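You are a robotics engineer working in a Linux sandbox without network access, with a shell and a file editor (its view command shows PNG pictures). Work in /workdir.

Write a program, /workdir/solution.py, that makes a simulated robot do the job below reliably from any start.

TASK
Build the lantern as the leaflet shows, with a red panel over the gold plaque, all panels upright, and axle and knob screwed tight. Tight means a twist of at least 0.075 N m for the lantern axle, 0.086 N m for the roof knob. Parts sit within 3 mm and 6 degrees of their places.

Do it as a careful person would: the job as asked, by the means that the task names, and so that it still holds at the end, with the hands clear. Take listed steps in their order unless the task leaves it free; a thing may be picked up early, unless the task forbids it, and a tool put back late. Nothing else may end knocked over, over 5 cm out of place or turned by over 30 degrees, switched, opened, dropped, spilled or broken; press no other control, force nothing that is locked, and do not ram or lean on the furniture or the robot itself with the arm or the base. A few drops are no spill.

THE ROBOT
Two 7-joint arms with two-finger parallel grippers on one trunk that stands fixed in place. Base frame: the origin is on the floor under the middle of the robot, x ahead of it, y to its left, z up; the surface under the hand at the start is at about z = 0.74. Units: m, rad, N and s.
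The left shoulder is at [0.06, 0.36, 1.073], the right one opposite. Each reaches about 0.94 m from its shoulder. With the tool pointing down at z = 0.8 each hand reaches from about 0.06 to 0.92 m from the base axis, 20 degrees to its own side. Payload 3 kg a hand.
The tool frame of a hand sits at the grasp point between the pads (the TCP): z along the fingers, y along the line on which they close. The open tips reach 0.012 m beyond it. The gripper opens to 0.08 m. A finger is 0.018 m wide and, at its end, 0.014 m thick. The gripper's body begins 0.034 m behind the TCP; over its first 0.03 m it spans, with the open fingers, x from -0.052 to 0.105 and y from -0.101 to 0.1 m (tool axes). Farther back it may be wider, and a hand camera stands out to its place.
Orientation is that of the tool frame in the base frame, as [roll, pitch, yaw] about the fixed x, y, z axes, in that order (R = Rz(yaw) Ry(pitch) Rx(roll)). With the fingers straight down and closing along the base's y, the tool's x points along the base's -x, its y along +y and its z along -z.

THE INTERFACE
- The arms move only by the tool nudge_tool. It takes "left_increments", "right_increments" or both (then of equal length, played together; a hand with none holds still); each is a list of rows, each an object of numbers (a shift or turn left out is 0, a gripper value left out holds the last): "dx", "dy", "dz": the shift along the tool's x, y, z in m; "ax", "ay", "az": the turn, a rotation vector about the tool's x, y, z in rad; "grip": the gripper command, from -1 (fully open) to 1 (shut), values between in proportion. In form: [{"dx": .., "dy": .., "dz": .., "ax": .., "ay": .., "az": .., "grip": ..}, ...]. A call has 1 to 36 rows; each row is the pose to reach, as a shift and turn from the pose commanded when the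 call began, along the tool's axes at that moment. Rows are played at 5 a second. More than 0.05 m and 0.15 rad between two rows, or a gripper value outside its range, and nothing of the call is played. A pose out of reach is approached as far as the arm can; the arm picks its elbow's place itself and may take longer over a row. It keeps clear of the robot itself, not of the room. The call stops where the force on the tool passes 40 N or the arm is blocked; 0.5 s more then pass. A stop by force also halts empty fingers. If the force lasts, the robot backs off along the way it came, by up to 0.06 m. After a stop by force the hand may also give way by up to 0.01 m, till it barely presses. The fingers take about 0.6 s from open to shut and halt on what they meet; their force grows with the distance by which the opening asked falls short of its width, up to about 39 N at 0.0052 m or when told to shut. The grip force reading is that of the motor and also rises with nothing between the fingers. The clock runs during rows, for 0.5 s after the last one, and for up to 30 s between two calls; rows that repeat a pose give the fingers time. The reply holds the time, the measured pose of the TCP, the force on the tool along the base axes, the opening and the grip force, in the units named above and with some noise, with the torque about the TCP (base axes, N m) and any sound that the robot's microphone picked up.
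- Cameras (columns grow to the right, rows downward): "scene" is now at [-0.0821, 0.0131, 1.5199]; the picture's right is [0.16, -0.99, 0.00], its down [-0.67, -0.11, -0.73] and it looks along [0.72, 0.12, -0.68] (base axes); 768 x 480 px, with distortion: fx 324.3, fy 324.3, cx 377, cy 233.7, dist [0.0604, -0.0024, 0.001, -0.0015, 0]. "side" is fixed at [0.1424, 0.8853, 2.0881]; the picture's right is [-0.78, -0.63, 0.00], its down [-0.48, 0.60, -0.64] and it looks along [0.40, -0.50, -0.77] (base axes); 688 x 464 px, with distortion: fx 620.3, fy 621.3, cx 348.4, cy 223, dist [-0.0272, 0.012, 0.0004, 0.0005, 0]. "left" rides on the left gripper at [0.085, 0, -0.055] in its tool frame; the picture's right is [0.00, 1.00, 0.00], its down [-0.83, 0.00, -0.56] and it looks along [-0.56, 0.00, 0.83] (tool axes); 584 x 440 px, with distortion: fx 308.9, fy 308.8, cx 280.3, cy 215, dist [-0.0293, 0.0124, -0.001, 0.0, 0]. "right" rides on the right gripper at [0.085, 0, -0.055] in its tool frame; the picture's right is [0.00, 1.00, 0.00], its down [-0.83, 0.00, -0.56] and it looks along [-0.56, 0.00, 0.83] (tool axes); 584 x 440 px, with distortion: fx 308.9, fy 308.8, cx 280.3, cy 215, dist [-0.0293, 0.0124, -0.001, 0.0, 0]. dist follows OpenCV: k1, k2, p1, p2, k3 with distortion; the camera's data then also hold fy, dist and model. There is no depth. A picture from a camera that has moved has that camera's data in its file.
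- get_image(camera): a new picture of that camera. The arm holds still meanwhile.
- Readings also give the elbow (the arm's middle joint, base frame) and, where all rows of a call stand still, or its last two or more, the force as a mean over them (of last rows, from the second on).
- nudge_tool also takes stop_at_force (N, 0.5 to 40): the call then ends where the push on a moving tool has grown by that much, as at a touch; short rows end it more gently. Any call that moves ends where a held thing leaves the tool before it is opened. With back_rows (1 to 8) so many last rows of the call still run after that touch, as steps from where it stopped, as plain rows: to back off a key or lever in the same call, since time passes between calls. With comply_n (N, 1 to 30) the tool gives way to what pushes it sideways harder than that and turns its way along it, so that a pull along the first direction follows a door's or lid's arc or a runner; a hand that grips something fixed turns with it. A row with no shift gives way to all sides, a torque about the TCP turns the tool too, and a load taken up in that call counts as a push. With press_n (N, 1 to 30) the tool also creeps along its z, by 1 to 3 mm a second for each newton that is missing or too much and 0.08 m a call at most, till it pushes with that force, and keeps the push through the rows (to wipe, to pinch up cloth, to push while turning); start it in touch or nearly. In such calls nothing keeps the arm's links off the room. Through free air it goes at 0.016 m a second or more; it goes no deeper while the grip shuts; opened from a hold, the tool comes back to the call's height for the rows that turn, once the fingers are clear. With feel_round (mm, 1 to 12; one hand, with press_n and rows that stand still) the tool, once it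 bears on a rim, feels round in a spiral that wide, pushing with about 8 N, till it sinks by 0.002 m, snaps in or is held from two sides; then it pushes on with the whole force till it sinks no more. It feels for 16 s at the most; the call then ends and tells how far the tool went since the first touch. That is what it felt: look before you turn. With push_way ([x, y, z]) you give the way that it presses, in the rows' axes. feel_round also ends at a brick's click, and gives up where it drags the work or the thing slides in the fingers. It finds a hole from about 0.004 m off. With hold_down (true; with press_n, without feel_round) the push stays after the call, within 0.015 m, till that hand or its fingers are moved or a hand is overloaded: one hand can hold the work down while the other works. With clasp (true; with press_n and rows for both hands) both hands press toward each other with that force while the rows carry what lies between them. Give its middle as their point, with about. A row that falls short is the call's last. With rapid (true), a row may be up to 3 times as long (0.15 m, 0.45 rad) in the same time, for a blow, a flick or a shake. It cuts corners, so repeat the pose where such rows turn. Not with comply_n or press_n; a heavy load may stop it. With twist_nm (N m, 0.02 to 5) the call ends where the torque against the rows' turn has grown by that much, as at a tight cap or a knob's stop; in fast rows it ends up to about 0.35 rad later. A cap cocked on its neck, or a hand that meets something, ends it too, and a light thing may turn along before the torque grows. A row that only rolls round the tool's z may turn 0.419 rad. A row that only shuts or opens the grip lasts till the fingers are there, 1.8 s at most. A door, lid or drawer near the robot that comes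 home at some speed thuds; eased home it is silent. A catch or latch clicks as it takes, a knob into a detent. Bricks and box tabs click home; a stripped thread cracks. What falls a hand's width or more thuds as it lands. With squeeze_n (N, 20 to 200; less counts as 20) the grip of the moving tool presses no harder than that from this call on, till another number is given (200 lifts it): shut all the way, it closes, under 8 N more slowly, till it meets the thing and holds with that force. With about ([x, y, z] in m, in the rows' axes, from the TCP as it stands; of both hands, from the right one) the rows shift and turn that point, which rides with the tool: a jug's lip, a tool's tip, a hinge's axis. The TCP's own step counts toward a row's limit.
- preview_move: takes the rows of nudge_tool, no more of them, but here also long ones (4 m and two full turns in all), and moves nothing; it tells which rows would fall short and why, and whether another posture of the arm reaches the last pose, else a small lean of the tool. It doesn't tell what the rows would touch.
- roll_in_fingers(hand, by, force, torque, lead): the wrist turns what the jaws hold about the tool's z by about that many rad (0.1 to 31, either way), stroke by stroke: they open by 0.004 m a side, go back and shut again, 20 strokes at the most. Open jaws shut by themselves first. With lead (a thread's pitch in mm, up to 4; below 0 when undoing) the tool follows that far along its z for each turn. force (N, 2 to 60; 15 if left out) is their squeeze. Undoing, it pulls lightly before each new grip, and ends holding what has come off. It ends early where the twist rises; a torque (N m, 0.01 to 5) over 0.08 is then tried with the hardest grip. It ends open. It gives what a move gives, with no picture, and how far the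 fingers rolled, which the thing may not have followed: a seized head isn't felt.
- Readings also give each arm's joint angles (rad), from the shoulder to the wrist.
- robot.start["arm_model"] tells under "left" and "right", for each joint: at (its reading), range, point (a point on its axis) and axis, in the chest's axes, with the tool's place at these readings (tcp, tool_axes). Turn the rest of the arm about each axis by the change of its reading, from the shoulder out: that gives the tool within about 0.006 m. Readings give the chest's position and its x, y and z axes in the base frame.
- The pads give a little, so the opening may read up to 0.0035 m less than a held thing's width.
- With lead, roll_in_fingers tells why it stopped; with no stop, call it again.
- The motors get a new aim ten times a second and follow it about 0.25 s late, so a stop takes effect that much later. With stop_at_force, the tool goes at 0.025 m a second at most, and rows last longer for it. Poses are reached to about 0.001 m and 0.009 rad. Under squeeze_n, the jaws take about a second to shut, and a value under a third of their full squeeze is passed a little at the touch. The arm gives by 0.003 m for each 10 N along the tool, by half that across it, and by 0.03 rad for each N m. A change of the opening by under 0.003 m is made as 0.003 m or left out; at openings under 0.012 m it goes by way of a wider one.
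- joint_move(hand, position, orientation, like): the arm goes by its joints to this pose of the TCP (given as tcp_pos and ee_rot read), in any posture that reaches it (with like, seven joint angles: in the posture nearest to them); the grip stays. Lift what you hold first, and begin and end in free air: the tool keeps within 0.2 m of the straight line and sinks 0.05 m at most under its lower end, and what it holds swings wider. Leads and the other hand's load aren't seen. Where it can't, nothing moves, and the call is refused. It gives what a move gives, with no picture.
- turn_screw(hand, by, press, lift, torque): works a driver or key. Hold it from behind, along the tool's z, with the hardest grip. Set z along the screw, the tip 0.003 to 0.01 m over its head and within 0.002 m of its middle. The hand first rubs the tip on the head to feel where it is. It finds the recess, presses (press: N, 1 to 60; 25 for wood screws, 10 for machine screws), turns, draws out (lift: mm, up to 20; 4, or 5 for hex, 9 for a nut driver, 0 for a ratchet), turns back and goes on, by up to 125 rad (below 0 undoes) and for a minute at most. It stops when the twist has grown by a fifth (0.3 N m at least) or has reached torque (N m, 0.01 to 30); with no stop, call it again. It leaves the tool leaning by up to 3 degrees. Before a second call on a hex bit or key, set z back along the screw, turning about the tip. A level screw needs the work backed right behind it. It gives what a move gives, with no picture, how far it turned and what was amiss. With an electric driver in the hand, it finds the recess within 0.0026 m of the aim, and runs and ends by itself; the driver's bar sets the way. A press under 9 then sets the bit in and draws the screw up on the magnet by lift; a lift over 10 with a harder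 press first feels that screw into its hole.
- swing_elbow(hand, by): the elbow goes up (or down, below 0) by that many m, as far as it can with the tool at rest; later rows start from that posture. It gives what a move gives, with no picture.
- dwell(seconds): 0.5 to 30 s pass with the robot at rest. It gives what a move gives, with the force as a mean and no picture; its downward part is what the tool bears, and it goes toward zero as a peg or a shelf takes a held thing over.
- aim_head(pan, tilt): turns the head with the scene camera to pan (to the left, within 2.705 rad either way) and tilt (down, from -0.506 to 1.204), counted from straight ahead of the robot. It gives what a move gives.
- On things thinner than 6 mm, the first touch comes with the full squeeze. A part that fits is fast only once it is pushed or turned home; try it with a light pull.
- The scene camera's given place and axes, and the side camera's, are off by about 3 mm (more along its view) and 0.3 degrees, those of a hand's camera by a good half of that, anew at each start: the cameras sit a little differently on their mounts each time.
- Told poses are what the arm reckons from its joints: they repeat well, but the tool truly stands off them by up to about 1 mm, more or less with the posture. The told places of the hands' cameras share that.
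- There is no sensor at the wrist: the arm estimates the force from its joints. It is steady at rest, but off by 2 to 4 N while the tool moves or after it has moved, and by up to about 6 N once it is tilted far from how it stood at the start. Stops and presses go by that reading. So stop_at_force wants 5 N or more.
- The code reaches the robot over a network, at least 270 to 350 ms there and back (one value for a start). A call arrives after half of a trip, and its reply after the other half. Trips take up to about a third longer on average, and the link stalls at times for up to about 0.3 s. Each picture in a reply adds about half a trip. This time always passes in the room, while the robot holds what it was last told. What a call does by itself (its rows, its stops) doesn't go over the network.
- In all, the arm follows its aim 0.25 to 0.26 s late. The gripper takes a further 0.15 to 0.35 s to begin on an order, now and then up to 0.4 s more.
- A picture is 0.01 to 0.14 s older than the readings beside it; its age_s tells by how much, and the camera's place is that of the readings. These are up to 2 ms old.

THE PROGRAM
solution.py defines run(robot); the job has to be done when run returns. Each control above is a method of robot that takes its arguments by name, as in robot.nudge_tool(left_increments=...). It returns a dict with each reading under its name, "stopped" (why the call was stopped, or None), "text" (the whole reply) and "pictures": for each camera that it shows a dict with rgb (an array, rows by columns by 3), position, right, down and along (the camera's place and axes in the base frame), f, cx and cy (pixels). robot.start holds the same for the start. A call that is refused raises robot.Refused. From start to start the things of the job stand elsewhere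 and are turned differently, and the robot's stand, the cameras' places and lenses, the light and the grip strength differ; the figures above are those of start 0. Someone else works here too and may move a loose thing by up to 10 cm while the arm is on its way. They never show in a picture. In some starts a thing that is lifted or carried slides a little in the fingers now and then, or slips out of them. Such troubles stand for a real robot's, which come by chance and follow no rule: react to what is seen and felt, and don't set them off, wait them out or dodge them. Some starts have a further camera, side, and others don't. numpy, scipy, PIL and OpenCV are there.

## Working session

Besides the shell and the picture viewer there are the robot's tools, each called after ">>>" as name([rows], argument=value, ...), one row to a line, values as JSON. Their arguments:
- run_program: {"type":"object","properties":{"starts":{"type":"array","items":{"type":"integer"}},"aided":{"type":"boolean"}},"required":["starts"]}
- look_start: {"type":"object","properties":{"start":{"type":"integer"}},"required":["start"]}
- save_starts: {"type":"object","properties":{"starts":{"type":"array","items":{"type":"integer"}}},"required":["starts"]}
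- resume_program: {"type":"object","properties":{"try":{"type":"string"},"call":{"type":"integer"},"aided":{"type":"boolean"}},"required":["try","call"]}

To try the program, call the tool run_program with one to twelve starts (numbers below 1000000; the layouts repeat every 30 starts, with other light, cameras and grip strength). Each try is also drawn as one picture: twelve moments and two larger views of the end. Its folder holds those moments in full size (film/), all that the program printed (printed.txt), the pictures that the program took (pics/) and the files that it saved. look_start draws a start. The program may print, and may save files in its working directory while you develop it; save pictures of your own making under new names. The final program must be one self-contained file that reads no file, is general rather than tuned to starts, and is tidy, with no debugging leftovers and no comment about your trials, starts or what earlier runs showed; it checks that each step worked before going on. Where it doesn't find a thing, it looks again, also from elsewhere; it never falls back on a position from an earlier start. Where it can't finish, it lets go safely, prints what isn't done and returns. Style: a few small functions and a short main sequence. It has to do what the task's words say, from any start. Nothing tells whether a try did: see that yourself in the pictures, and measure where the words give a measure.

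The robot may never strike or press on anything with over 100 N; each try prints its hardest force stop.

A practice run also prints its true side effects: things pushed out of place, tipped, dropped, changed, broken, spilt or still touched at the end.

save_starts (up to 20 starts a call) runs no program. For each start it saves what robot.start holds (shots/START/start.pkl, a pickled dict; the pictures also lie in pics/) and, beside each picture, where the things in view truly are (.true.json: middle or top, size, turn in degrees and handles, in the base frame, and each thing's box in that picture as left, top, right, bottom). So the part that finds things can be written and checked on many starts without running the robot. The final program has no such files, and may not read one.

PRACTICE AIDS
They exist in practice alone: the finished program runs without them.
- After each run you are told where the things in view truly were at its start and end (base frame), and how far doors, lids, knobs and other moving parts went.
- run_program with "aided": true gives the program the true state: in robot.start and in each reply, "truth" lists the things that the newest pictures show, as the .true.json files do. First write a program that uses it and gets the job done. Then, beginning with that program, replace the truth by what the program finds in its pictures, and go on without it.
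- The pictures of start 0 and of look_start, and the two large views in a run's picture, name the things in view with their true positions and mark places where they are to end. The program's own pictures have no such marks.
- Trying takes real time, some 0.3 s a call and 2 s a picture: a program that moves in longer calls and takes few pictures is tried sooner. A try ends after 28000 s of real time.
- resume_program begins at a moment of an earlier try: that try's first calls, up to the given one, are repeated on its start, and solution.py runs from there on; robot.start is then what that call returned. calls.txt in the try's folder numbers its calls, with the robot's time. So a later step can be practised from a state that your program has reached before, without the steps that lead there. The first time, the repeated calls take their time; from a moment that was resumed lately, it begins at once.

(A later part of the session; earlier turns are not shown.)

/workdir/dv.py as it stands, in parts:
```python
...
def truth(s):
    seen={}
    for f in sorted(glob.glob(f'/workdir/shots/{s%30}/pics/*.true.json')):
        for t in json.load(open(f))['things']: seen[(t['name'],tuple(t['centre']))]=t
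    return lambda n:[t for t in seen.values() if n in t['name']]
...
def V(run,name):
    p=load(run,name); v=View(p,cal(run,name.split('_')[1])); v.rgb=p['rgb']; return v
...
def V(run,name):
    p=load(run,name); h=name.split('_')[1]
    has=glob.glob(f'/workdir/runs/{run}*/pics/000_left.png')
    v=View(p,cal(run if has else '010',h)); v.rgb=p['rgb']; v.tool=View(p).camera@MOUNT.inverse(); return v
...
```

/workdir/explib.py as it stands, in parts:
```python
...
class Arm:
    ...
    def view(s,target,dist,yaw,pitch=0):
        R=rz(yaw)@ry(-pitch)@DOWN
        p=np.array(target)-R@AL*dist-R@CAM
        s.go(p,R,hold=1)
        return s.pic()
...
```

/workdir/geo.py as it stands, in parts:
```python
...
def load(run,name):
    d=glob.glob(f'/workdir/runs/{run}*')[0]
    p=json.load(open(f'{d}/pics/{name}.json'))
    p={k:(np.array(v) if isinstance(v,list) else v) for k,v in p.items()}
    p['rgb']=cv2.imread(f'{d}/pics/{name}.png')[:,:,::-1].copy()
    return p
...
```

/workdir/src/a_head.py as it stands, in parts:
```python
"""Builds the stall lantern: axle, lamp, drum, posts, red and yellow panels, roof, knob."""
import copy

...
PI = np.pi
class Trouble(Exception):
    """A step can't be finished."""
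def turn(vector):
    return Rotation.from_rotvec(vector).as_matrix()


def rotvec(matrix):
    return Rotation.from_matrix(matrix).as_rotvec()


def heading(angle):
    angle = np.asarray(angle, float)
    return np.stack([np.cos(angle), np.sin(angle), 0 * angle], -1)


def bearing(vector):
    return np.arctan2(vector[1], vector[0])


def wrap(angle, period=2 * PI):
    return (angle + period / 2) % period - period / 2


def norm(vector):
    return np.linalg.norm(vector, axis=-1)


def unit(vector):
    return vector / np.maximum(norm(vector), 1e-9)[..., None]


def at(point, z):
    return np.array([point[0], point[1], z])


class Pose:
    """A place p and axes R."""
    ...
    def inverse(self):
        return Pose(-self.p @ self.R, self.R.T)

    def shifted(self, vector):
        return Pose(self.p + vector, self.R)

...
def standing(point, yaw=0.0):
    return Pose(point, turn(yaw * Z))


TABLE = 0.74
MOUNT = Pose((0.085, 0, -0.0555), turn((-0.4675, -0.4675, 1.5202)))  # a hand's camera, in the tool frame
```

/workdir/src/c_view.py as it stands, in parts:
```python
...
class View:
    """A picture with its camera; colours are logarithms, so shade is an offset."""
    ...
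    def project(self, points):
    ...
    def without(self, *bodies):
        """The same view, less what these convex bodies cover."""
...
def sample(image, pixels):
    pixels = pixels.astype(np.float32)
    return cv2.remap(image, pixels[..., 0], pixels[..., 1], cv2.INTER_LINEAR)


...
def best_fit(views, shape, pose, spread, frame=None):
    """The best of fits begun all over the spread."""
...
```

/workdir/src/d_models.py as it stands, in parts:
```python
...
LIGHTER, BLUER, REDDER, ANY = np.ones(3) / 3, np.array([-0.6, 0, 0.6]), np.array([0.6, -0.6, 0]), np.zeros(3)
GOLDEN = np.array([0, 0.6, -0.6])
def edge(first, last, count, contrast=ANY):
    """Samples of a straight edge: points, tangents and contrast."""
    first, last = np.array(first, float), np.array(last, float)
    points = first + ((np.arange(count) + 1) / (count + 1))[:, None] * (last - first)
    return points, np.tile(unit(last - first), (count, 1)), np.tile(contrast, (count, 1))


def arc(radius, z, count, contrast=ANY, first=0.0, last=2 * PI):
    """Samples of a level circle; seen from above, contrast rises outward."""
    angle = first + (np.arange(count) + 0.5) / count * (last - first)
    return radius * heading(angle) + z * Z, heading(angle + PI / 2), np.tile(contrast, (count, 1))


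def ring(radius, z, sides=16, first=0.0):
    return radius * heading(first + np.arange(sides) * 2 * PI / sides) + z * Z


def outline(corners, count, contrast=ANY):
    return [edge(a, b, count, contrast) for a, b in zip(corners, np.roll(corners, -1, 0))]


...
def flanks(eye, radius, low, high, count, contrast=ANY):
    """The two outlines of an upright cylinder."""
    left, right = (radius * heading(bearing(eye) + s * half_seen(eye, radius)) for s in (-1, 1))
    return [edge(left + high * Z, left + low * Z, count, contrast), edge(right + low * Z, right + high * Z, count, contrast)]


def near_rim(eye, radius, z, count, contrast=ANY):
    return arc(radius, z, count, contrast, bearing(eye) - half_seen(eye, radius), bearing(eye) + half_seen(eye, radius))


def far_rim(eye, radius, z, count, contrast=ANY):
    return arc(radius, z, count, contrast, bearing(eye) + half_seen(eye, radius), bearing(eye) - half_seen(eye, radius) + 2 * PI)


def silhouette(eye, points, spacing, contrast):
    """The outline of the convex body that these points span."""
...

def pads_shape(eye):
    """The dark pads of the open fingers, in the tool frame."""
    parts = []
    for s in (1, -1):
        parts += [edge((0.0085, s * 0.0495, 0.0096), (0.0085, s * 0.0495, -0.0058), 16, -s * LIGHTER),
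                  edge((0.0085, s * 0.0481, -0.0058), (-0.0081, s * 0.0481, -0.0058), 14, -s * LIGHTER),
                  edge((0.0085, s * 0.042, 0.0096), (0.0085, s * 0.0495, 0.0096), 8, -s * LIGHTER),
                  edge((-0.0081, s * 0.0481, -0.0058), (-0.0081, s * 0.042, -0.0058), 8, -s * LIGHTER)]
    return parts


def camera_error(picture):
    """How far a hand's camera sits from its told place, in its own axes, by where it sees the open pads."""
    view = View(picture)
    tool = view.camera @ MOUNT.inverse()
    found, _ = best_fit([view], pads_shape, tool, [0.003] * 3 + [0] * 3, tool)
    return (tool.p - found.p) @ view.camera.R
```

View /workdir/tmp/a.png

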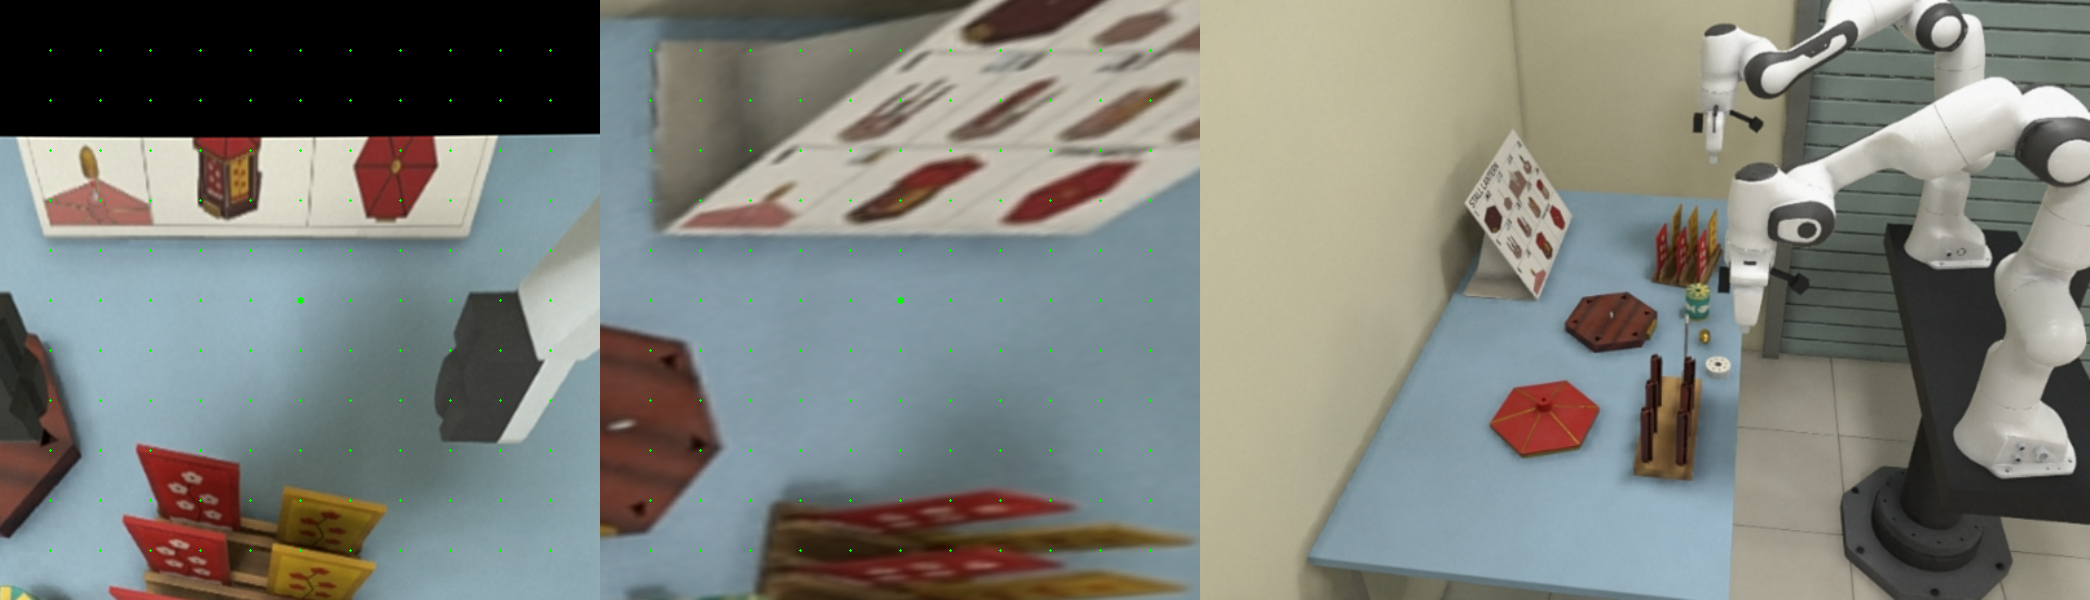

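```bash
cd /workdir
python - <<'E'
s=open('src/d_models.py').read()
i=s.index('def pads_shape')
new='''def box(x, y, low, high):
    return np.array([(a * x, b * y, z) for z in (low, high) for a, b in ((1, 1), (-1, 1), (-1, -1), (1, -1))])


def base_shape(eye):
    sockets = [outline(ring(0.0102, 0.022, 3, a) + SOCKET * heading(a), 3, LIGHTER) for a in SIXTHS]
    return sum(sockets, outline(ring(0.1097, 0.022, 6), 12, BLUER))


def axle_shape(eye):
    return flanks(eye, 0.00375, 0.045, 0.185, 30) + flanks(eye, 0.0068, 0, 0.04, 8) + [
        near_rim(eye, 0.0068, 0, 5), arc(0.0031, 0.1875, 10), near_rim(eye, 0.00375, 0.1698, 4)]


def lamp_shape(eye):
    return flanks(eye, 0.027, 0, 0.02, 5) + [near_rim(eye, 0.027, 0, 16), far_rim(eye, 0.027, 0.0203, 20),
                                             near_rim(eye, 0.027, 0.0203, 10), arc(0.0075, 0.0203, 12, LIGHTER)]


def drum_shape(eye):
    bands = [near_rim(eye, 0.0287, z, 14, s * GOLDEN) for z, s in ((0, -1), (0.005, 1), (0.0644, -1), (0.07, 1))]
    return bands + flanks(eye, 0.0287, 0.005, 0.064, 10) + [far_rim(eye, 0.0287, 0.07, 14)]


def post_shape(eye):
    parts = flanks(eye, 0.0116, 0.014, 0.13, 24, LIGHTER) + [near_rim(eye, 0.0116, 0.012, 8, LIGHTER)]
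    for groove in SIXTHS[::2]:
        ends, inner = (groove + 0.45, groove + 1.644), 0.0054 * heading(groove + PI / 3) + 0.139 * Z
        parts += [arc(0.0108, 0.139, 5, ANY, *ends)] + [edge(inner, at(0.0108 * heading(a), 0.139), 3) for a in ends]
        for s in (1, -1):
            lip = 0.0116 * heading(groove + s * 0.244)
            if unit(eye[:2]) @ unit(lip[:2]) > 0.4:
                parts.append(edge(lip + 0.014 * Z, lip + 0.127 * Z, 12, s * LIGHTER))
    return parts


def panel_shape(eye, contrast):
    corners = box(0.0375, 0.0025, 0, 0.123)
    ends = [edge(corners[4], corners[7], 4), edge(corners[5], corners[6], 4)]
    return silhouette(eye, corners, 0.004, contrast) + [ends[int(eye[0] < 0)]]


def roof_shape(eye):
    ribs = [edge(at(0.025 * heading(a), 0.033) + side, at(0.1 * heading(a), 0.0163) + side, 8, -s * REDDER)
            for a in SIXTHS for s in (1, -1) for side in [s * 0.0019 * heading(a + PI / 2)]]
    return ribs + outline(ring(0.1117, 0.0127, 6), 12, -REDDER) + [arc(0.0042, 0.055, 10, LIGHTER), arc(0.015, 0.055, 20)]


KNOB_BODY = np.vstack([ring(r, z, 24) for r, z in ((0.0122, 0), (0.0122, 0.0206), (0.0085, 0.0278), (0.0024, 0.033))])


def knob_shape(eye):
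    return silhouette(eye, KNOB_BODY, 0.004, -GOLDEN)


'''
s=s[:i]+new+s[i:]
open('src/d_models.py','w').write(s)
s=open('src/a_head.py').read()
s=s.replace("TABLE = 0.74\n","TABLE = 0.74\nSIXTHS = np.arange(6) * PI / 3\nSOCKET = 0.0853  # from the middle of the base\n")
open('src/a_head.py','w').write(s)
E
cat > src/e_search.py <<'E'
# ---------------------------------------------------------------- finding things by their colours

# red less green, blue less green and green, all counted from the table's colour, and how much each varies
COLOURS = dict(table=((0, 0, -0.1), (0.06, 0.06, 0.4)), white=((0.16, -0.13, 0.25), (0.06, 0.06, 0.25)),
               wood=((0.58, -0.22, -1.0), (0.18, 0.1, 0.35)), dark=((0.5, -0.2, -1.75), (0.2, 0.13, 0.55)),
               red=((1.15, -0.2, -1.1), (0.27, 0.12, 0.6)), tan=((0.36, -0.47, -0.45), (0.09, 0.09, 0.45)),
               gold=((0.36, -0.92, -0.4), (0.14, 0.22, 0.55)), teal=((-0.4, -0.2, -0.6), (0.16, 0.12, 0.5)))
CELL = 0.004
GRID = np.stack(np.meshgrid(np.arange(0.3, 1.25, CELL), np.arange(-0.85, 0.85, CELL), [0], indexing="ij"), -1)[:, :, 0]


def classify(view):
    """For each of the colours, the pixels that have it."""
    pixels = view.project(GRID[60:165:2, 60:-60:2] + TABLE * Z)
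    seen = sample(view.colour, pixels)[sample(view.free, pixels) > 0.99]
    blue = seen @ BLUER
    red, green, blue = cv2.split(view.colour - np.median(seen[blue > np.percentile(blue, 90) - 0.12], 0).astype(np.float32))
    tone = np.dstack([red - green, blue - green, green])
    gaps = np.array([norm((tone - middle) / spread) for middle, spread in COLOURS.values()])
    return {name: ((gap <= gaps.min(0)) & (gap < 3.5)) * view.free for name, gap in zip(COLOURS, gaps)}


class Map:
    """What colours several views give to the points over the table."""

    def __init__(self, views):
        self.views, self.classes, self.layers = views, [classify(view) for view in views], {}

    def look_up(self, colour, points):
        """For each view, whether the points show the colour, and its say in that."""
        pixels = [view.project(points) for view in self.views]
        say = [sample(view.free, p) / (0.05 + norm(points - view.camera.p) ** 2) for view, p in zip(self.views, pixels)]
        return np.array([sample(classes[colour], p) for classes, p in zip(self.classes, pixels)]), np.array(say)

    def share(self, colour, points):
        shows, say = self.look_up(colour, points)
        return (shows * say).sum(0) / (say.sum(0) + 0.05)

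    def layer(self, colour, z):
        if (colour, z) not in self.layers:
            self.layers[colour, z] = np.pad(self.share(colour, GRID + z * Z), 80).astype(np.float32)
        return self.layers[colour, z]

    def search(self, probes, yaws, allowed=1):
        """The pose on the table at which the probes (colour, points, weight) agree best, and how well."""
        best, (rows, columns) = (-1, None), GRID.shape[:2]
        for yaw in yaws:
            score = np.zeros((rows, columns), np.float32)
            for colour, points, weight in probes:
                cells = ((standing((0, 0, 0), yaw) @ points)[:, :2] / CELL).round().astype(int) + 80
                for (i, j), z in zip(cells, points[:, 2]):
                    score += self.layer(colour, TABLE + z)[i:i + rows, j:j + columns] * np.float32(weight / len(points))
            score = cv2.GaussianBlur(score, (0, 0), 0.8) * allowed
            if score.max() > best[0]:
                best = score.max(), standing(GRID.reshape(-1, 3)[score.argmax()] + TABLE * Z, yaw)
        return best[1], best[0]


def lattice(xs, ys, zs):
    return np.array([(x, y, z) for x in xs for y in ys for z in zs], float)


def rim(x, y, z):
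    return np.array([(a * x, b * y, z) for a in np.linspace(-1, 1, 5) for b in np.linspace(-1, 1, 5) if max(abs(a), abs(b)) == 1])


def hexagon(radius, z):
    return np.vstack([ring(radius, z, 6), ring(radius * 0.866, z, 6, PI / 6)])


POST_SLOTS = lattice((-0.033, 0.033), (-0.0425, 0.0325, 0.1075), [0.008])
AXLE_SLOT = np.array([-0.0225, -0.1075, 0.02])
RED_SLOTS, YELLOW_SLOTS = (lattice([x], (-0.052, 0, 0.052), [0.008]) for x in (-0.055, 0.055))
CIRCLE, SIXTH = np.arange(72) * PI / 36, np.arange(12) * PI / 36
LOOKS = dict(
    base=([("wood", np.vstack([hexagon(0.1, 0.02), hexagon(0.06, 0.02)]), 0.6), ("table", hexagon(0.13, 0.02), 0.4)], SIXTH),
    roof=([("red", np.vstack([ring(0.088, 0.02, 6, PI / 6), ring(0.098, 0.02, 6, 0.12), ring(0.05, 0.02, 6, PI / 6)]), 0.6),
           ("table", hexagon(0.128, 0.02), 0.4)], SIXTH),
    block=([("tan", rim(0.048, 0.125, 0.02), 0.4), ("table", rim(0.068, 0.146, 0.02), 0.3),
            ("dark", np.vstack([POST_SLOTS + z * Z for z in (0.062, 0.122)]), 0.3)], CIRCLE),
    comb=([("tan", rim(0.094, 0.062, 0.02), 0.2), ("table", rim(0.115, 0.085, 0.02), 0.3),
           ("red", lattice((-0.085, -0.055, -0.025), RED_SLOTS[:, 1], (0.07, 0.125)), 0.25),
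           ("gold", lattice((0.085, 0.055, 0.025), RED_SLOTS[:, 1], (0.07, 0.125)), 0.25)], CIRCLE),
    leaflet=([("white", np.vstack([lattice([z / 2], np.linspace(-0.2, 0.2, 9), [z]) for z in (0.02, 0.125)]), 0.6),
              ("table", np.vstack([lattice([-0.02], np.linspace(-0.2, 0.2, 9), [0]), lattice([0], (-0.24, 0.24), [0])]), 0.4)],
             np.arange(-8, 9) * PI / 36),
    drum=([("teal", ring(0.022, 0.035, 8), 0.4), ("gold", ring(0.017, 0.07, 12), 0.3), ("teal", ring(0.02, 0.07, 12), 0.3)], [0]),
    lamp=([("white", ring(0.019, 0.02, 12), 0.6), ("table", ring(0.042, 0.02, 12), 0.4)], [0]),
    knob=([("gold", ring(0.005, 0.02, 6), 0.6), ("table", ring(0.028, 0.02, 12), 0.4)], [0]))


E
cat > t_search.py <<'E'
exec(open('dv.py').read())
def fingers(tool,o):
    return [tool@np.array([(a*x,s*(o/2+y),z) for a in(1,-1) for x,y,z in((.01,-.001,.013),(.01,.015,.013),(.012,-.001,-.04),(.012,.03,-.04))]) for s in(1,-1)]
def views_survey(s):
    run=f'007_start{s}'; vs=[V(run,n) for n in('002_left','003_right','004_scene')]
    return [v.without(*fingers(v.tool,.08)) for v in vs[:2]]+vs[2:]
def views_start(s):
    st=pickle.load(open(f'shots/{s}/start.pkl','rb'))['pictures']; out=[]
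    for n,p in st.items():
        v=View(p); v.rgb=p['rgb']
        out.append(v.without(*fingers(v.camera@MOUNT.inverse(),.08)) if n in('left','right') else v)
    return out
def test(s,vs):
    t=time.time(); M=Map(vs); T=truth(s); line=f'{s:2d}'; found={}
    tr={'base':T('base')[0]['centre'],'roof':T('lantern roof')[0]['centre'],'lamp':(T('lamp') or [{'centre':None}])[0]['centre'],'drum':(T('drum') or [{'centre':None}])[0]['centre'],'comb':np.mean([t['centre'] for t in T('silk')],0)}
    y=np.radians(T('post')[0]['yaw']); tr['block']=np.mean([t['centre'] for t in T('post')],0)-.0325*heading(y+PI/2)
    allowed=np.ones(GRID.shape[:2])
    for n,(pr,yaws) in LOOKS.items():
        P,sc=M.search(pr,yaws,allowed); found[n]=P
        loc=P.inverse()@GRID; ext=dict(block=(.056,.134),comb=(.1,.069),leaflet=(.03,.21)).get(n)
        allowed*=~((abs(loc[...,:2])<np.array(ext)+.005).all(-1) if ext else norm(loc[...,:2])<dict(base=.105,roof=.1).get(n,.035))
        line+=f' {n} {sc:.2f}'+(f' e{norm((P.p-tr[n])[:2])*1e3:3.0f}' if tr.get(n) is not None else f' {P.p[0]:.2f},{P.p[1]:.2f}')
        if n=='block': line+=f' {np.degrees(wrap(P.yaw-y)):.0f}d'
        if n=='comb': line+=f' {np.degrees(wrap(P.yaw-np.radians(T("silk")[0]["yaw"]))):.0f}d'
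    print(line,f'{time.time()-t:.0f}s'); return M,found
if __name__=='__main__':
    ims=[]
    for s in range(30,36):
        M,found=test(s,views_survey(s))
        if s in(30,33):
            pal=dict(table=(200,170,140),white=(255,255,255),wood=(60,80,150),dark=(30,30,70),red=(0,0,255),tan=(100,170,210),gold=(0,230,255),teal=(120,160,0))
            ims.append(np.hstack([cv2.resize(sum(c[k][...,None]*np.array(pal[k]) for k in pal).astype(np.uint8)[::(-1 if i<2 else 1),::(-1 if i<2 else 1)],(584,440)) for i,c in enumerate(M.classes)]))
    cv2.imwrite('tmp/a.png',np.vstack(ims))
E
python t_search.py
```

```text
30 base 0.95 e  3 roof 0.80 e  9 block 0.78 e  3 0d comb 0.71 e  3 -4d leaflet 0.90 1.04,-0.18 drum 0.53 e  4 lamp 0.95 e  1 knob 0.89 0.64,0.11 1s
31 base 0.97 e  2 roof 0.92 e  7 block 0.68 e  6 -1d comb 0.69 e  3 -0d leaflet 0.93 1.15,0.08 drum 0.58 e  5 lamp 0.93 e  5 knob 0.87 0.49,0.13 1s
32 base 0.97 e  6 roof 0.90 e  7 block 0.66 e  4 -1d comb 0.64 e  2 1d leaflet 0.92 1.16,0.28 drum 0.53 e  7 lamp 0.94 e  4 knob 0.93 0.53,-0.06 1s
33 base 0.97 e  1 roof 0.82 e  4 block 0.67 e  5 -4d comb 0.73 e  3 -2d leaflet 0.93 1.14,0.17 drum 0.52 e  1 lamp 0.96 e  4 knob 0.92 0.50,0.18 1s
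34 base 0.97 e  4 roof 0.90 e  2 block 0.67 e  5 0d comb 0.61 e  1 -3d leaflet 0.93 1.16,0.09 drum 0.57 e  8 lamp 0.94 e  7 knob 0.95 0.50,0.19 1s
35 base 0.96 e  2 roof 0.86 e  4 block 0.69 e  5 -1d comb 0.69 e  4 0d leaflet 0.93 1.16,0.31 drum 0.56 e  1 lamp 0.92 e  2 knob 0.84 0.48,0.15 1s
```

View /workdir/tmp/a.png

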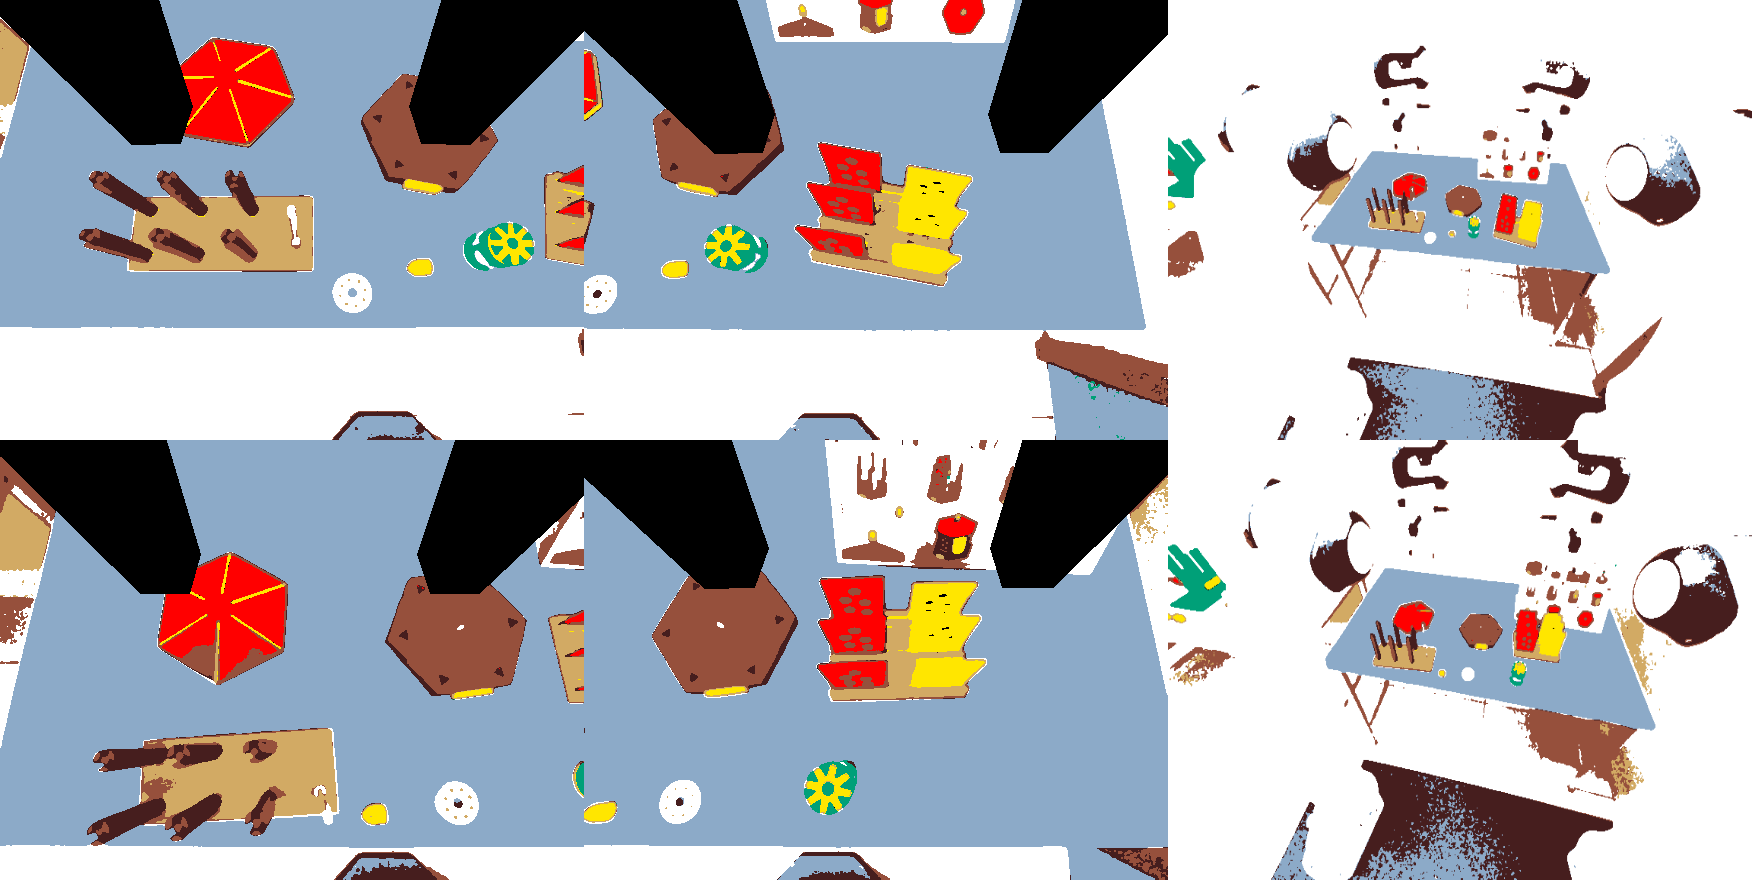

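```bash
cd /workdir; python - <<'E'
import pickle,numpy as np
np.set_printoptions(precision=3,suppress=True,linewidth=200)
S=[pickle.load(open(f'shots/{s}/start.pkl','rb')) for s in range(30)]
print([k for k in S[0]])
for h in('left','right'):
    P=np.array([s[h+'_tcp_pos'] for s in S]); print(h,P.min(0),P.max(0),np.array([s[h+'_ee_rot'] for s in S]).__abs__().min(0),min(s[h+'_opening'] for s in S))
print(np.array([s['chest position'] for s in S]).std(0), S[0]['arm_model']['left'] if 0 else '')
print(S[0]['arm_model']['left'].keys() if hasattr(S[0]['arm_model']['left'],'keys') else type(S[0]['arm_model']['left']))
print(str(S[0]['arm_model']['left'])[:900])
E
grep -h -A3 -E "roll|feel" runs/020*/printed.txt | head -20 | cut -c1-420; grep -h '    |' runs/0{10,13,14,16,17,19,20,21}*/printed.txt | sed -E 's/[-0-9.]+/N/g' | sort | uniq -c | sort -rn | head -14 | cut -c1-330; grep -ho 'stop .*' runs/0*/printed.txt | sed -E 's/[-0-9.]+/N/g'| sort | uniq -c
```

```text
['stopped', 'text', 'time', 'left_tcp_pos', 'left_ee_rot', 'left_ft_force', 'left_torque', 'left_opening', 'left_finger_force', 'left_joint angles', 'left_elbow', 'right_tcp_pos', 'right_ee_rot', 'right_ft_force', 'right_torque', 'right_opening', 'right_finger_force', 'right_joint angles', 'right_elbow', 'chest position', 'chest axes', 'head pan, tilt', 'pictures', 'arm_model']
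left [0.3   0.172 0.996] [0.642 0.705 1.1  ] [3.14 0.   3.14] 0.0799
right [ 0.414 -0.742  0.999] [ 0.661 -0.004  1.105] [3.14 0.   3.14] 0.0799
[0. 0. 0.] 
dict_keys(['at', 'range', 'point', 'axis', 'slides', 'tcp', 'tool_axes'])
{'at': [-0.96447, -0.3564, 0.00192, 2.51799, 0.00157, 0.97948, -0.96342], 'range': [[-2.86234, 2.86234], [-1.72788, 1.72788], [-2.86234, 2.86234], [0.10472, 3.03687], [-2.86234, 2.86234], [-0.57596, 3.12414], [-3.64774, 2.07694]], 'point': [[0.06, 0.36, 0.0], [0.06, 0.36, 0.0], [-0.0028, 0.2694, 0.2961], [0.0413, 0.3328, 0.3249], [0.2497, 0.6323, 0.1796], [0.2497, 0.6323, 0.1796], [0.3, 0.7046, 0.0726]], 'axis': [[0.0, 0.0, -1.0], [-0.8217, 0.5699, 0.0], [0.1989, 0.2868, -0.9371], [-0.8207, 0.5713, 0.0007], [-0.4742, -0.6818, 0.557], [-0.8212, 0.5706, -0.0006], [-0.0008, -0.0001, 1.0]], 'slides': [False, False, False, False, False, False, False], 'tcp': [0.3001, 0.7046, -0.0274], 'tool_axes': [[-1.0, -0.0001, -0.0008], [-0.0001, 1.0, 0.0001], [0.0008, 0.0001, -1.0]]}
    | fingers rolled: 6.004
    | strokes: 3
[-0.023, 0.538, 0.644, 1.726, -0.379, 0.997, -2.1]
 left t 746.2 cmd [0.63   0.0251 0.9612] at [0.63, 0.0251, 0.9612] [3.135, -0.005, 0.558] F [-0.7, -0.1, 0.2] T [-0.1, -0.07, 0.16] open 0.0385 0.1 stop None
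    | fingers rolled: 6.004
    | strokes: 3
[0.042, 0.513, 0.565, 1.737, -0.325, 0.977, -1.854]
 left t 777.2 cmd [0.6294 0.025  0.9602] at [0.6294, 0.025, 0.9602] [3.128, -0.007, 0.833] F [0.7, 0.9, -0.8] T [-0.23, 0.17, 0.04] open 0.0381 0.0 stop None
    | fingers rolled: 6.004
    | strokes: 4
[0.094, 0.496, 0.503, 1.745, -0.288, 0.958, -1.599]
 left t 808.4 cmd [0.6301 0.0254 0.9594] at [0.6301, 0.0254, 0.9594] [3.119, -0.002, 1.109] F [2.5, 0.7, -0.5] T [-0.26, 0.37, 0.03] open 0.0381 0.0 stop None
    | fingers rolled: 6.004
    | strokes: 4
[0.14, 0.482, 0.447, 1.754, -0.255, 0.941, -1.344]
 left t 839.6 cmd [0.6299 0.0259 0.9583] at [0.6299, 0.0259, 0.9583] [3.115, 0.0, 1.389] F [1.0, -0.1, -0.9] T [-0.17, 0.09, 0.03] open 0.0381 0.0 stop None
    | fingers rolled: 6.004
    | strokes: 4
[0.185, 0.471, 0.393, 1.759, -0.23, 0.93, -1.077]
 left t 870.8 cmd [0.6299 0.0259 0.9579] at [0.6299, 0.0259, 0.9579] [3.103, 0.007, 1.672] F [0.6, 0.3, 1.6] T [-0.21, 0.06, 0.09] open 0.0381 0.0 stop None
     11     | stopped in row N (left hand): the force on the tool changed by as much as was asked; the commanded pose now lies on the row's line, as far along as the tool got
      9     | strokes: N
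      9     | fingers rolled: N
      1     | the left tool went since the first touch: [N, N, N]
      1     | stopped: the twist at the wrist rose to the torque asked for
      1     | stopped in row N (left hand): it sank and bears again, or is held from two sides; the commanded pose is now the measured one
    369 stop None
      1 stop stopped in row N (left hand): it sank and bears again, or is held from two sides; the commanded pose is now the measured one
     18 stop stopped in row N (left hand): the force on the tool changed by as much as was asked; the commanded pose now lies on the row's line, as far along as the tool got
      1 stop stopped in row N (left hand): the force on the tool passed its limit at N N (the readings are from after the stop); the commanded pose is now the measured one
      5 stop the twist at the wrist rose to the torque asked for
```

```bash
cd /workdir; python - <<'E'
s=open('src/a_head.py').read()
s=s[:s.index('TABLE = 0.74')]+'''def down(yaw, lean=0.0):
    """Axes of a tool that points down; at yaw 0 its camera is on the robot's side, and lean raises the camera."""
    return turn(yaw * Z) @ turn((PI + lean) * Y)


def between(first, last, part):
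    return Pose(first.p + part * (last.p - first.p), first.R @ turn(part * rotvec(first.R.T @ last.R)))


TABLE = 0.74
SIXTHS = np.arange(6) * PI / 3
ROUND = np.arange(24) * PI / 12
SOCKET = 0.0853  # from the middle of the base


'''
open('src/a_head.py','w').write(s)
s=open('src/d_models.py').read()
s=s[:s.index('def camera_error')]
s=s.replace('''def pads_shape''','''def block_shape(eye):
    return outline(box(0.056, 0.1335, 0.02, 0.02)[:4], 20, BLUER)


def comb_shape(eye):
    return silhouette(eye, box(0.1, 0.069, 0, 0.008), 0.008, BLUER)


def tip_shape(eye, low):
    """The axle from this height up."""
    return flanks(eye, 0.00375, low, 0.185, 16) + [arc(0.0031, 0.1875, 10)]


def group(*members):
    """One shape made of several, each given with its pose."""
    return lambda eye: [(pose @ points, tangents @ pose.R.T, contrast) for shape, pose in members
                        for points, tangents, contrast in shape(pose.inverse() @ eye)]


def pads_shape''')
open('src/d_models.py','w').write(s)
s=open('src/e_search.py').read()
s=s.replace('''wood=((0.58, -0.22, -1.0), (0.18, 0.1, 0.35)), dark=((0.5, -0.2, -1.75), (0.2, 0.13, 0.55)),
               red''','''wood=((0.55, -0.21, -1.35), (0.19, 0.11, 0.55)), red''').replace('("dark",','("wood",')
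s=s.replace('''("table", np.vstack([lattice([-0.02], np.linspace(-0.2, 0.2, 9), [0]), lattice([0], (-0.24, 0.24), [0])]), 0.4)],
             np.arange''','''("table", lattice([-0.02], np.linspace(-0.2, 0.2, 9), [0]), 0.3),
              ("table", lattice((0.02, 0.05), (-0.25, 0.25), [0]), 0.3)], np.arange''').replace("for z in (0.02, 0.125)]), 0.6)","for z in (0.02, 0.125)]), 0.4)")
open('src/e_search.py','w').write(s)
E
cat > src/f_hand.py <<'E'
# ---------------------------------------------------------------- a hand

def finger(opening, side):
    corners = ((0.009, 0, 0.012), (0.009, 0.014, 0.012), (0.011, 0, -0.036), (0.011, 0.028, -0.036))
    return np.array([(s * x, side * (opening / 2 + y), z) for s in (1, -1) for x, y, z in corners])


BALL = unit(lattice(*[np.linspace(-1, 1, 6)] * 3))
BALL = BALL[BALL[:, 2] < 0.3]
GRIPPER = np.vstack([lattice((-0.02, 0, 0.02), np.linspace(-0.1, 0.1, 14), [-0.036]),
                     lattice((-0.03, 0.03), np.linspace(-0.1, 0.1, 14), (-0.055, -0.08, -0.11)),
                     lattice((-0.052, -0.04), (-0.016, 0, 0.016), (-0.046, -0.066, -0.086)),
                     [(x, y, z) for y in (-0.0125, 0, 0.0125) for x, z in
                      ((0.09, -0.052), (0.107, -0.072), (0.073, -0.063), (0.058, -0.075), (0.043, -0.085))]])


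class Hand:
    def __init__(self, robot, name):
        self.robot, self.name, self.side = robot, name, 1 if name == "left" else -1
        self.shoulder = np.array([0.06, 0.36 * self.side, 1.073])
        self.held = self.hold = None  # the part in the fingers and its pose in the tool frame
        self.read(robot.start)
        view = View(robot.start["pictures"][name])
        self.mount = self.pose.inverse() @ view.camera
        pads, _ = best_fit([view], pads_shape, self.pose, [0.003] * 3 + [0] * 3, self.pose)
        self.camera_error = (self.pose.p - pads.p) @ view.camera.R

    def read(self, reply):
        self.pose = Pose(reply[self.name + "_tcp_pos"], Rotation.from_euler("xyz", reply[self.name + "_ee_rot"]).as_matrix())
        self.opening = reply[self.name + "_opening"]
        self.wrist = self.side * reply[self.name + "_joint angles"][6]
        return reply

    def look(self):
        picture = self.robot.get_image(camera=self.name)["pictures"][self.name]
        self.pose = View(picture).camera @ self.mount.inverse()
        return View(picture, self.camera_error)

    def hiding(self):
        """The bodies that ride in front of the hand's camera."""
        bodies = [finger(self.opening, side) for side in (1, -1)]
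        return [self.pose @ body for body in bodies + ([self.hold @ b for b in self.held.bodies] if self.held else [])]

    def twist(self, tool, near=None):
        """How far the wrist is turned at this pose of the tool."""
        near = -self.side * PI / 4 if near is None else near
        return near + wrap(bearing(tool.R[:, 1]) - PI / 2 - bearing(tool.p - self.shoulder) - near)

    def joints(self, tool):
        """The places of the last two joints."""
        last = tool @ (0, 0, -0.207)
        outward = np.cross(np.cross(tool.R[:, 2], last - self.shoulder), tool.R[:, 2])
        return last, last - 0.088 * unit(outward)

    def stretch(self, tool):
        return norm(self.joints(tool)[1] - self.shoulder)

    def body(self, tool, opening):
        """Points on the underside of the gripper and the wrist."""
        fingers = np.vstack([finger(opening, side) for side in (1, -1)])
        fingers = np.vstack([fingers, (fingers + np.roll(fingers, 2, 0))[2::4] / 2, (fingers[1::4] + fingers[3::4]) / 2])
        last, before = self.joints(tool)
        balls = (tool @ (0, 0, -0.14), 0.05), (last, 0.062), (before, 0.068), (before + 0.09 * unit(self.shoulder + 0.3 * Z - before), 0.068)
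        return np.vstack([tool @ fingers, tool @ GRIPPER] + [middle + radius * BALL for middle, radius in balls])

    def nudge(self, rows, **options):
        reply = self.read(self.robot.nudge_tool(**{self.name + "_increments": rows}, **options))
        if reply["stopped"] and not any(key in options for key in ("stop_at_force", "press_n")):
            raise Trouble(f"the {self.name} hand {reply['stopped']}")
        return reply["stopped"]

    def move(self, *poses, opening=None, pace=0.045, **options):
        """Goes through these poses of the tool; tells why it stopped short, if it did."""
        poses, grip = list(poses), {} if opening is None else {"grip": float(1 - min(opening, 0.08) / 0.04)}
        for _ in range(6):
            rows, last = [], self.pose
            while poses and len(rows) < 35:
                count = int(max(norm(poses[0].p - last.p) / pace, norm(rotvec(last.R.T @ poses[0].R)) / 0.135)) + 1
                last = between(last, poses[0], 1 / count)
                step = self.pose.inverse() @ last
                rows.append(dict(zip(("dx", "dy", "dz", "ax", "ay", "az"), np.r_[step.p, rotvec(step.R)].tolist()), **grip))
                if count == 1:
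                    poses.pop(0)
                if norm(rotvec(step.R)) > 2.9:
                    break
            stopped = self.nudge(rows, **options)
            if stopped or not poses:
                return stopped
        raise Trouble(f"the {self.name} hand doesn't get on")

    def travel(self, goal, height, opening=None):
        """Goes up to height, across with the wrist turning within its range, and down to goal."""
        first, last = (self.within_reach(Pose(at(pose.p, max(height, pose.p[2])), pose.R)) for pose in (self.pose, goal))
        swing = (self.twist(goal) + bearing(goal.p - self.shoulder)
                 - self.twist(self.pose, self.wrist) - bearing(self.pose.p - self.shoulder))
        unswung = Pose(last.p, turn(-swing * Z) @ last.R)
        way = [Pose(step.p, turn(part * swing * Z) @ step.R) for part in (0, 0.5, 1) for step in [between(first, unswung, part)]]
        clear = [self.pose.shifted(0.025 * Z)] if first.p[2] > self.pose.p[2] + 0.03 else []
        self.move(*clear, *way, goal, opening=opening)
        if norm(self.pose.p - goal.p) > 0.015:
            raise Trouble(f"the {self.name} hand doesn't reach {goal.p.round(2)}")

    def within_reach(self, tool):
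        while self.stretch(tool) > 0.714:
            tool = tool.shifted(0.002 * unit(at(self.shoulder - tool.p, 0)))
        return tool

    def settle(self, tool, point=(0, 0, 0)):
        """Brings a point of the tool frame to just where this pose puts it."""
        for _ in range(3):
            if norm((self.pose @ point - tool @ point) * (1, 1, 0.3)) > 0.0005 or norm(rotvec(self.pose.R.T @ tool.R)) > 0.012:
                self.move(tool)

    def open(self, opening):
        self.held = None
        self.nudge([{"grip": float(1 - min(opening, 0.08) / 0.04)}])

    def shut(self, force=200):
        self.nudge([{"grip": 1.0}], squeeze_n=force)

    def carrying(self, pose):
        """The pose of the tool that has the held part at this pose."""
        return pose @ self.hold.inverse()


E
cat > src/g_scene.py <<'E'
# ---------------------------------------------------------------- the things on the table

def cylinder(radius, low, high, sides=12):
    return np.vstack([ring(radius, low, sides), ring(radius, high, sides)])


class Thing:
    """shape gives its edges and bodies its bulk; a part is gripped across width, at grip over its foot."""

    def __init__(self, name, shape, bodies, width=0, grip=0, yaws=ROUND, leans=(0,), squeeze=200, lean_play=0.003):
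        self.name, self.shape, self.bodies, self.width, self.squeeze = name, shape, bodies, width, squeeze
        self.grips = [Pose((0, 0, grip + 0.003 * bool(lean)), down(yaw, lean)) for lean in leans for yaw in yaws]
        self.height = max(body[:, 2].max() for body in bodies)
        self.play = np.array([lean_play, 0.003, 0 if yaws is ROUND else 0.04])
        self.pose = self.slot = self.seat = None  # in the room, in its rack, and on the base once it is there


def all_things():
    things = [
        Thing("base", base_shape, [cylinder(0.112, 0, 0.022, 6)], yaws=SIXTHS),
        Thing("block", block_shape, [box(0.056, 0.134, 0, 0.02)], yaws=()),
        Thing("comb", comb_shape, [box(0.1, 0.069, 0, 0.024)], yaws=()),
        Thing("leaflet", None, [box(0.03, 0.21, 0, z) + z / 2 * X for z in (0.06, 0.14, 0.22, 0.32)]),
        Thing("roof", roof_shape, [cylinder(0.112, 0, 0.02, 6), cylinder(0.08, 0, 0.035, 6), cylinder(0.015, 0, 0.055)],
              0.029, 0.049, ROUND + 0, (0, 0.35, 0.55, 0.72)),
        Thing("drum", drum_shape, [cylinder(0.029, 0, 0.073)], 0.055, 0.06, leans=(0, 0.4), squeeze=20),
        Thing("lamp", lamp_shape, [cylinder(0.027, 0, 0.022)], 0.054, 0.0145, leans=(0, 0.4), squeeze=20),
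        Thing("knob", knob_shape, [KNOB_BODY], 0.025, 0.016),
        Thing("axle", axle_shape, [cylinder(0.007, 0, 0.041), cylinder(0.004, 0, 0.1875)], 0.0075, 0.166)]
    things[-1].slot = "block", AXLE_SLOT
    for k, slot in enumerate(POST_SLOTS):
        things.append(Thing(f"post {k}", post_shape, [cylinder(0.012, 0, 0.139)], 0.0235, 0.127, SIXTHS + PI / 6))
        things[-1].slot = "block", slot
    for colour, slots, contrast in (("red", RED_SLOTS, -REDDER), ("yellow", YELLOW_SLOTS, -GOLDEN)):
        for k, slot in enumerate(slots):
            things.append(Thing(f"{colour} panel {k}", partial(panel_shape, contrast=contrast), [box(0.0375, 0.003, 0, 0.123)],
                                0.005, 0.113, (0, PI), lean_play=0.035))
            things[-1].slot = "comb", slot
    return {thing.name: thing for thing in things}


def cells(points):
    """Rows and columns of the grid under these points."""
    index = np.clip(((points[:, :2] - GRID[0, 0, :2]) / CELL).round().astype(int), 0, np.array(GRID.shape[:2]) - 1)
    return index[:, 0], index[:, 1]


def relief(things):
    """How high these things stand over each cell of the grid."""
    heights = np.zeros(GRID.shape[:2], np.float32)
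    for points in sorted((thing.pose @ body for thing in things for body in thing.bodies), key=lambda p: p[:, 2].max()):
        cv2.fillConvexPoly(heights, cv2.convexHull(np.c_[cells(points)[::-1]].astype(np.int32)), points[:, 2].max())
    return heights


def distance_to(mask):
    return CELL * cv2.distanceTransform((~mask).astype(np.uint8), cv2.DIST_L2, 5)


class Room:
    """Tells how awkward poses of a hand are among some things."""

    def __init__(self, things):
        heights = relief(things)
        self.grown = [(n * CELL, cv2.dilate(heights, cv2.getStructuringElement(cv2.MORPH_ELLIPSE, (2 * n + 1,) * 2))) for n in (1, 2, 3, 5, 8)]

    def cost(self, hand, tool, opening):
        stretch, twist = hand.stretch(tool), abs(hand.twist(tool) + hand.side * PI / 4)
        if stretch > 0.7165 or twist > 2.7:
            return np.inf
        points = hand.body(tool, opening)
        under = cells(points)
        close = np.array([(points[:, 2] < heights[under] + margin).sum() for margin, heights in self.grown])
        if close[0] or points[:, 2].min() < TABLE + 0.001:
            return np.inf
        return (np.sqrt(close) @ (0, 1, 0.5, 0.2, 0.06) + 60 * max(stretch - 0.68, 0) + 3 * max(twist - 2.2, 0)
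                + 0.25 * abs(hand.twist(tool)) + 2 * (1 + tool.R[2, 2]) ** 0.5 + 4 * max(-hand.side * tool.p[1], 0))


class Scene:
    """The robot's hands and what it knows of the table."""

    def __init__(self, robot):
        self.robot, self.things = robot, all_things()
        self.hands = [Hand(robot, name) for name in ("left", "right")]
        self.base = self.things["base"]
        self.table_edge = self.bare = None  # for each cell: how far inside the table's edge it is, whether it shows bare
        self.plaque_known = False

    def others(self, *things):
        return [thing for thing in self.things.values() if thing.pose and thing not in things
                and not any(hand.held is thing for hand in self.hands)]

    def put(self, thing, pose):
        """Notes where a thing stands, and with it the parts that it bears."""
        thing.pose = pose
        for part in self.things.values():
            if part.seat and thing is self.base:
                part.pose = pose @ part.seat
            elif part.slot and part.slot[0] == thing.name:
                part.pose = pose @ Pose(part.slot[1])

    def travel(self, hand, goal, opening=None):
        """Sends the other hand aside and takes this one to goal, above all that stands on the table."""
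        for other in self.hands:
            aside = Pose((0.42, 0.5 * other.side, 1.12), down(0))
            if other is not hand and norm(other.pose.p - aside.p) > 0.05:
                other.travel(aside, 1.02)
        self.cross(hand, goal, opening)

    def cross(self, hand, goal, opening=None):
        near = distance_to_way(hand.pose.p, goal.p) < 0.17
        highest = max(relief(self.others(self.things["leaflet"]))[near].max(), TABLE + 0.1)
        hang = hand.pose.p[2] - min(points[:, 2].min() for points in hand.hiding())
        hand.travel(goal, highest + hang + 0.03, opening)

    def plan(self, part, places, grips=None, hands=None):
        """The best hand, grip and place for taking a part to one of these places."""
        room, opening, best = Room(self.others(part)), part.width + 0.018, (np.inf,)
        for hand in hands or self.hands:
            picks = sorted(((room.cost(hand, part.pose @ grip, opening), grip) for grip in grips or part.grips), key=lambda x: x[0])
            for cost, grip in picks:
                for place in places if cost < best[0] else ():
                    swing = abs(hand.twist(place @ grip) - hand.twist(part.pose @ grip))
                    total = cost + room.cost(hand, place @ grip, opening) + 0.15 * swing
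                    best = min(best, (total, hand, grip, place), key=lambda x: x[0])
        if best[0] == np.inf:
            raise Trouble(f"no hand gets at the {part.name}")
        return best[1:]


def distance_to_way(first, last):
    """For each cell, how far it is from the straight way between two points."""
    way, offset = (last - first)[:2], GRID[..., :2] - first[:2]
    return norm(offset - np.clip(offset @ way / (way @ way + 1e-9), 0, 1)[..., None] * way)


E
sed -i 's/^import copy$/import copy\nfrom functools import partial/' src/a_head.py
cat >> dv.py <<'E'
MOUNT = Pose((0.085, 0, -0.0555), turn((-0.4675, -0.4675, 1.5202)))
def camera_error(picture):
    view = View(picture); tool = view.camera @ MOUNT.inverse()
    found, _ = best_fit([view], pads_shape, tool, [0.003] * 3 + [0] * 3, tool)
    return (tool.p - found.p) @ view.camera.R
E
python t_search.py | cut -c1-200
```

```text
30 base 0.95 e  3 roof 0.81 e  9 block 0.83 e  3 0d comb 0.71 e  3 -4d leaflet 0.91 1.04,-0.23 drum 0.53 e  4 lamp 0.95 e  1 knob 0.89 0.64,0.11 1sTraceback (most recent call last):
  File "/workdir/t_search.py", line 32, in <module>
    ims.append(np.hstack([cv2.resize(sum(c[k][...,None]*np.array(pal[k]) for k in pal).astype(np.uint8)[::(-1 if i<2 else 1),::(-1 if i<2 else 1)],(584,440)) for i,c in enumerate(M.classes)]))
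                                     ~~~^^^^^^^^^^^^^^^^^^^^^^^^^^^^^^^^^^^^^^^^^^^^^^
  File "/workdir/t_search.py", line 32, in <genexpr>
    ims.append(np.hstack([cv2.resize(sum(c[k][...,None]*np.array(pal[k]) for k in pal).astype(np.uint8)[::(-1 if i<2 else 1),::(-1 if i<2 else 1)],(584,440)) for i,c in enumerate(M.classes)]))
                                         ~^^^
KeyError: 'dark'
```

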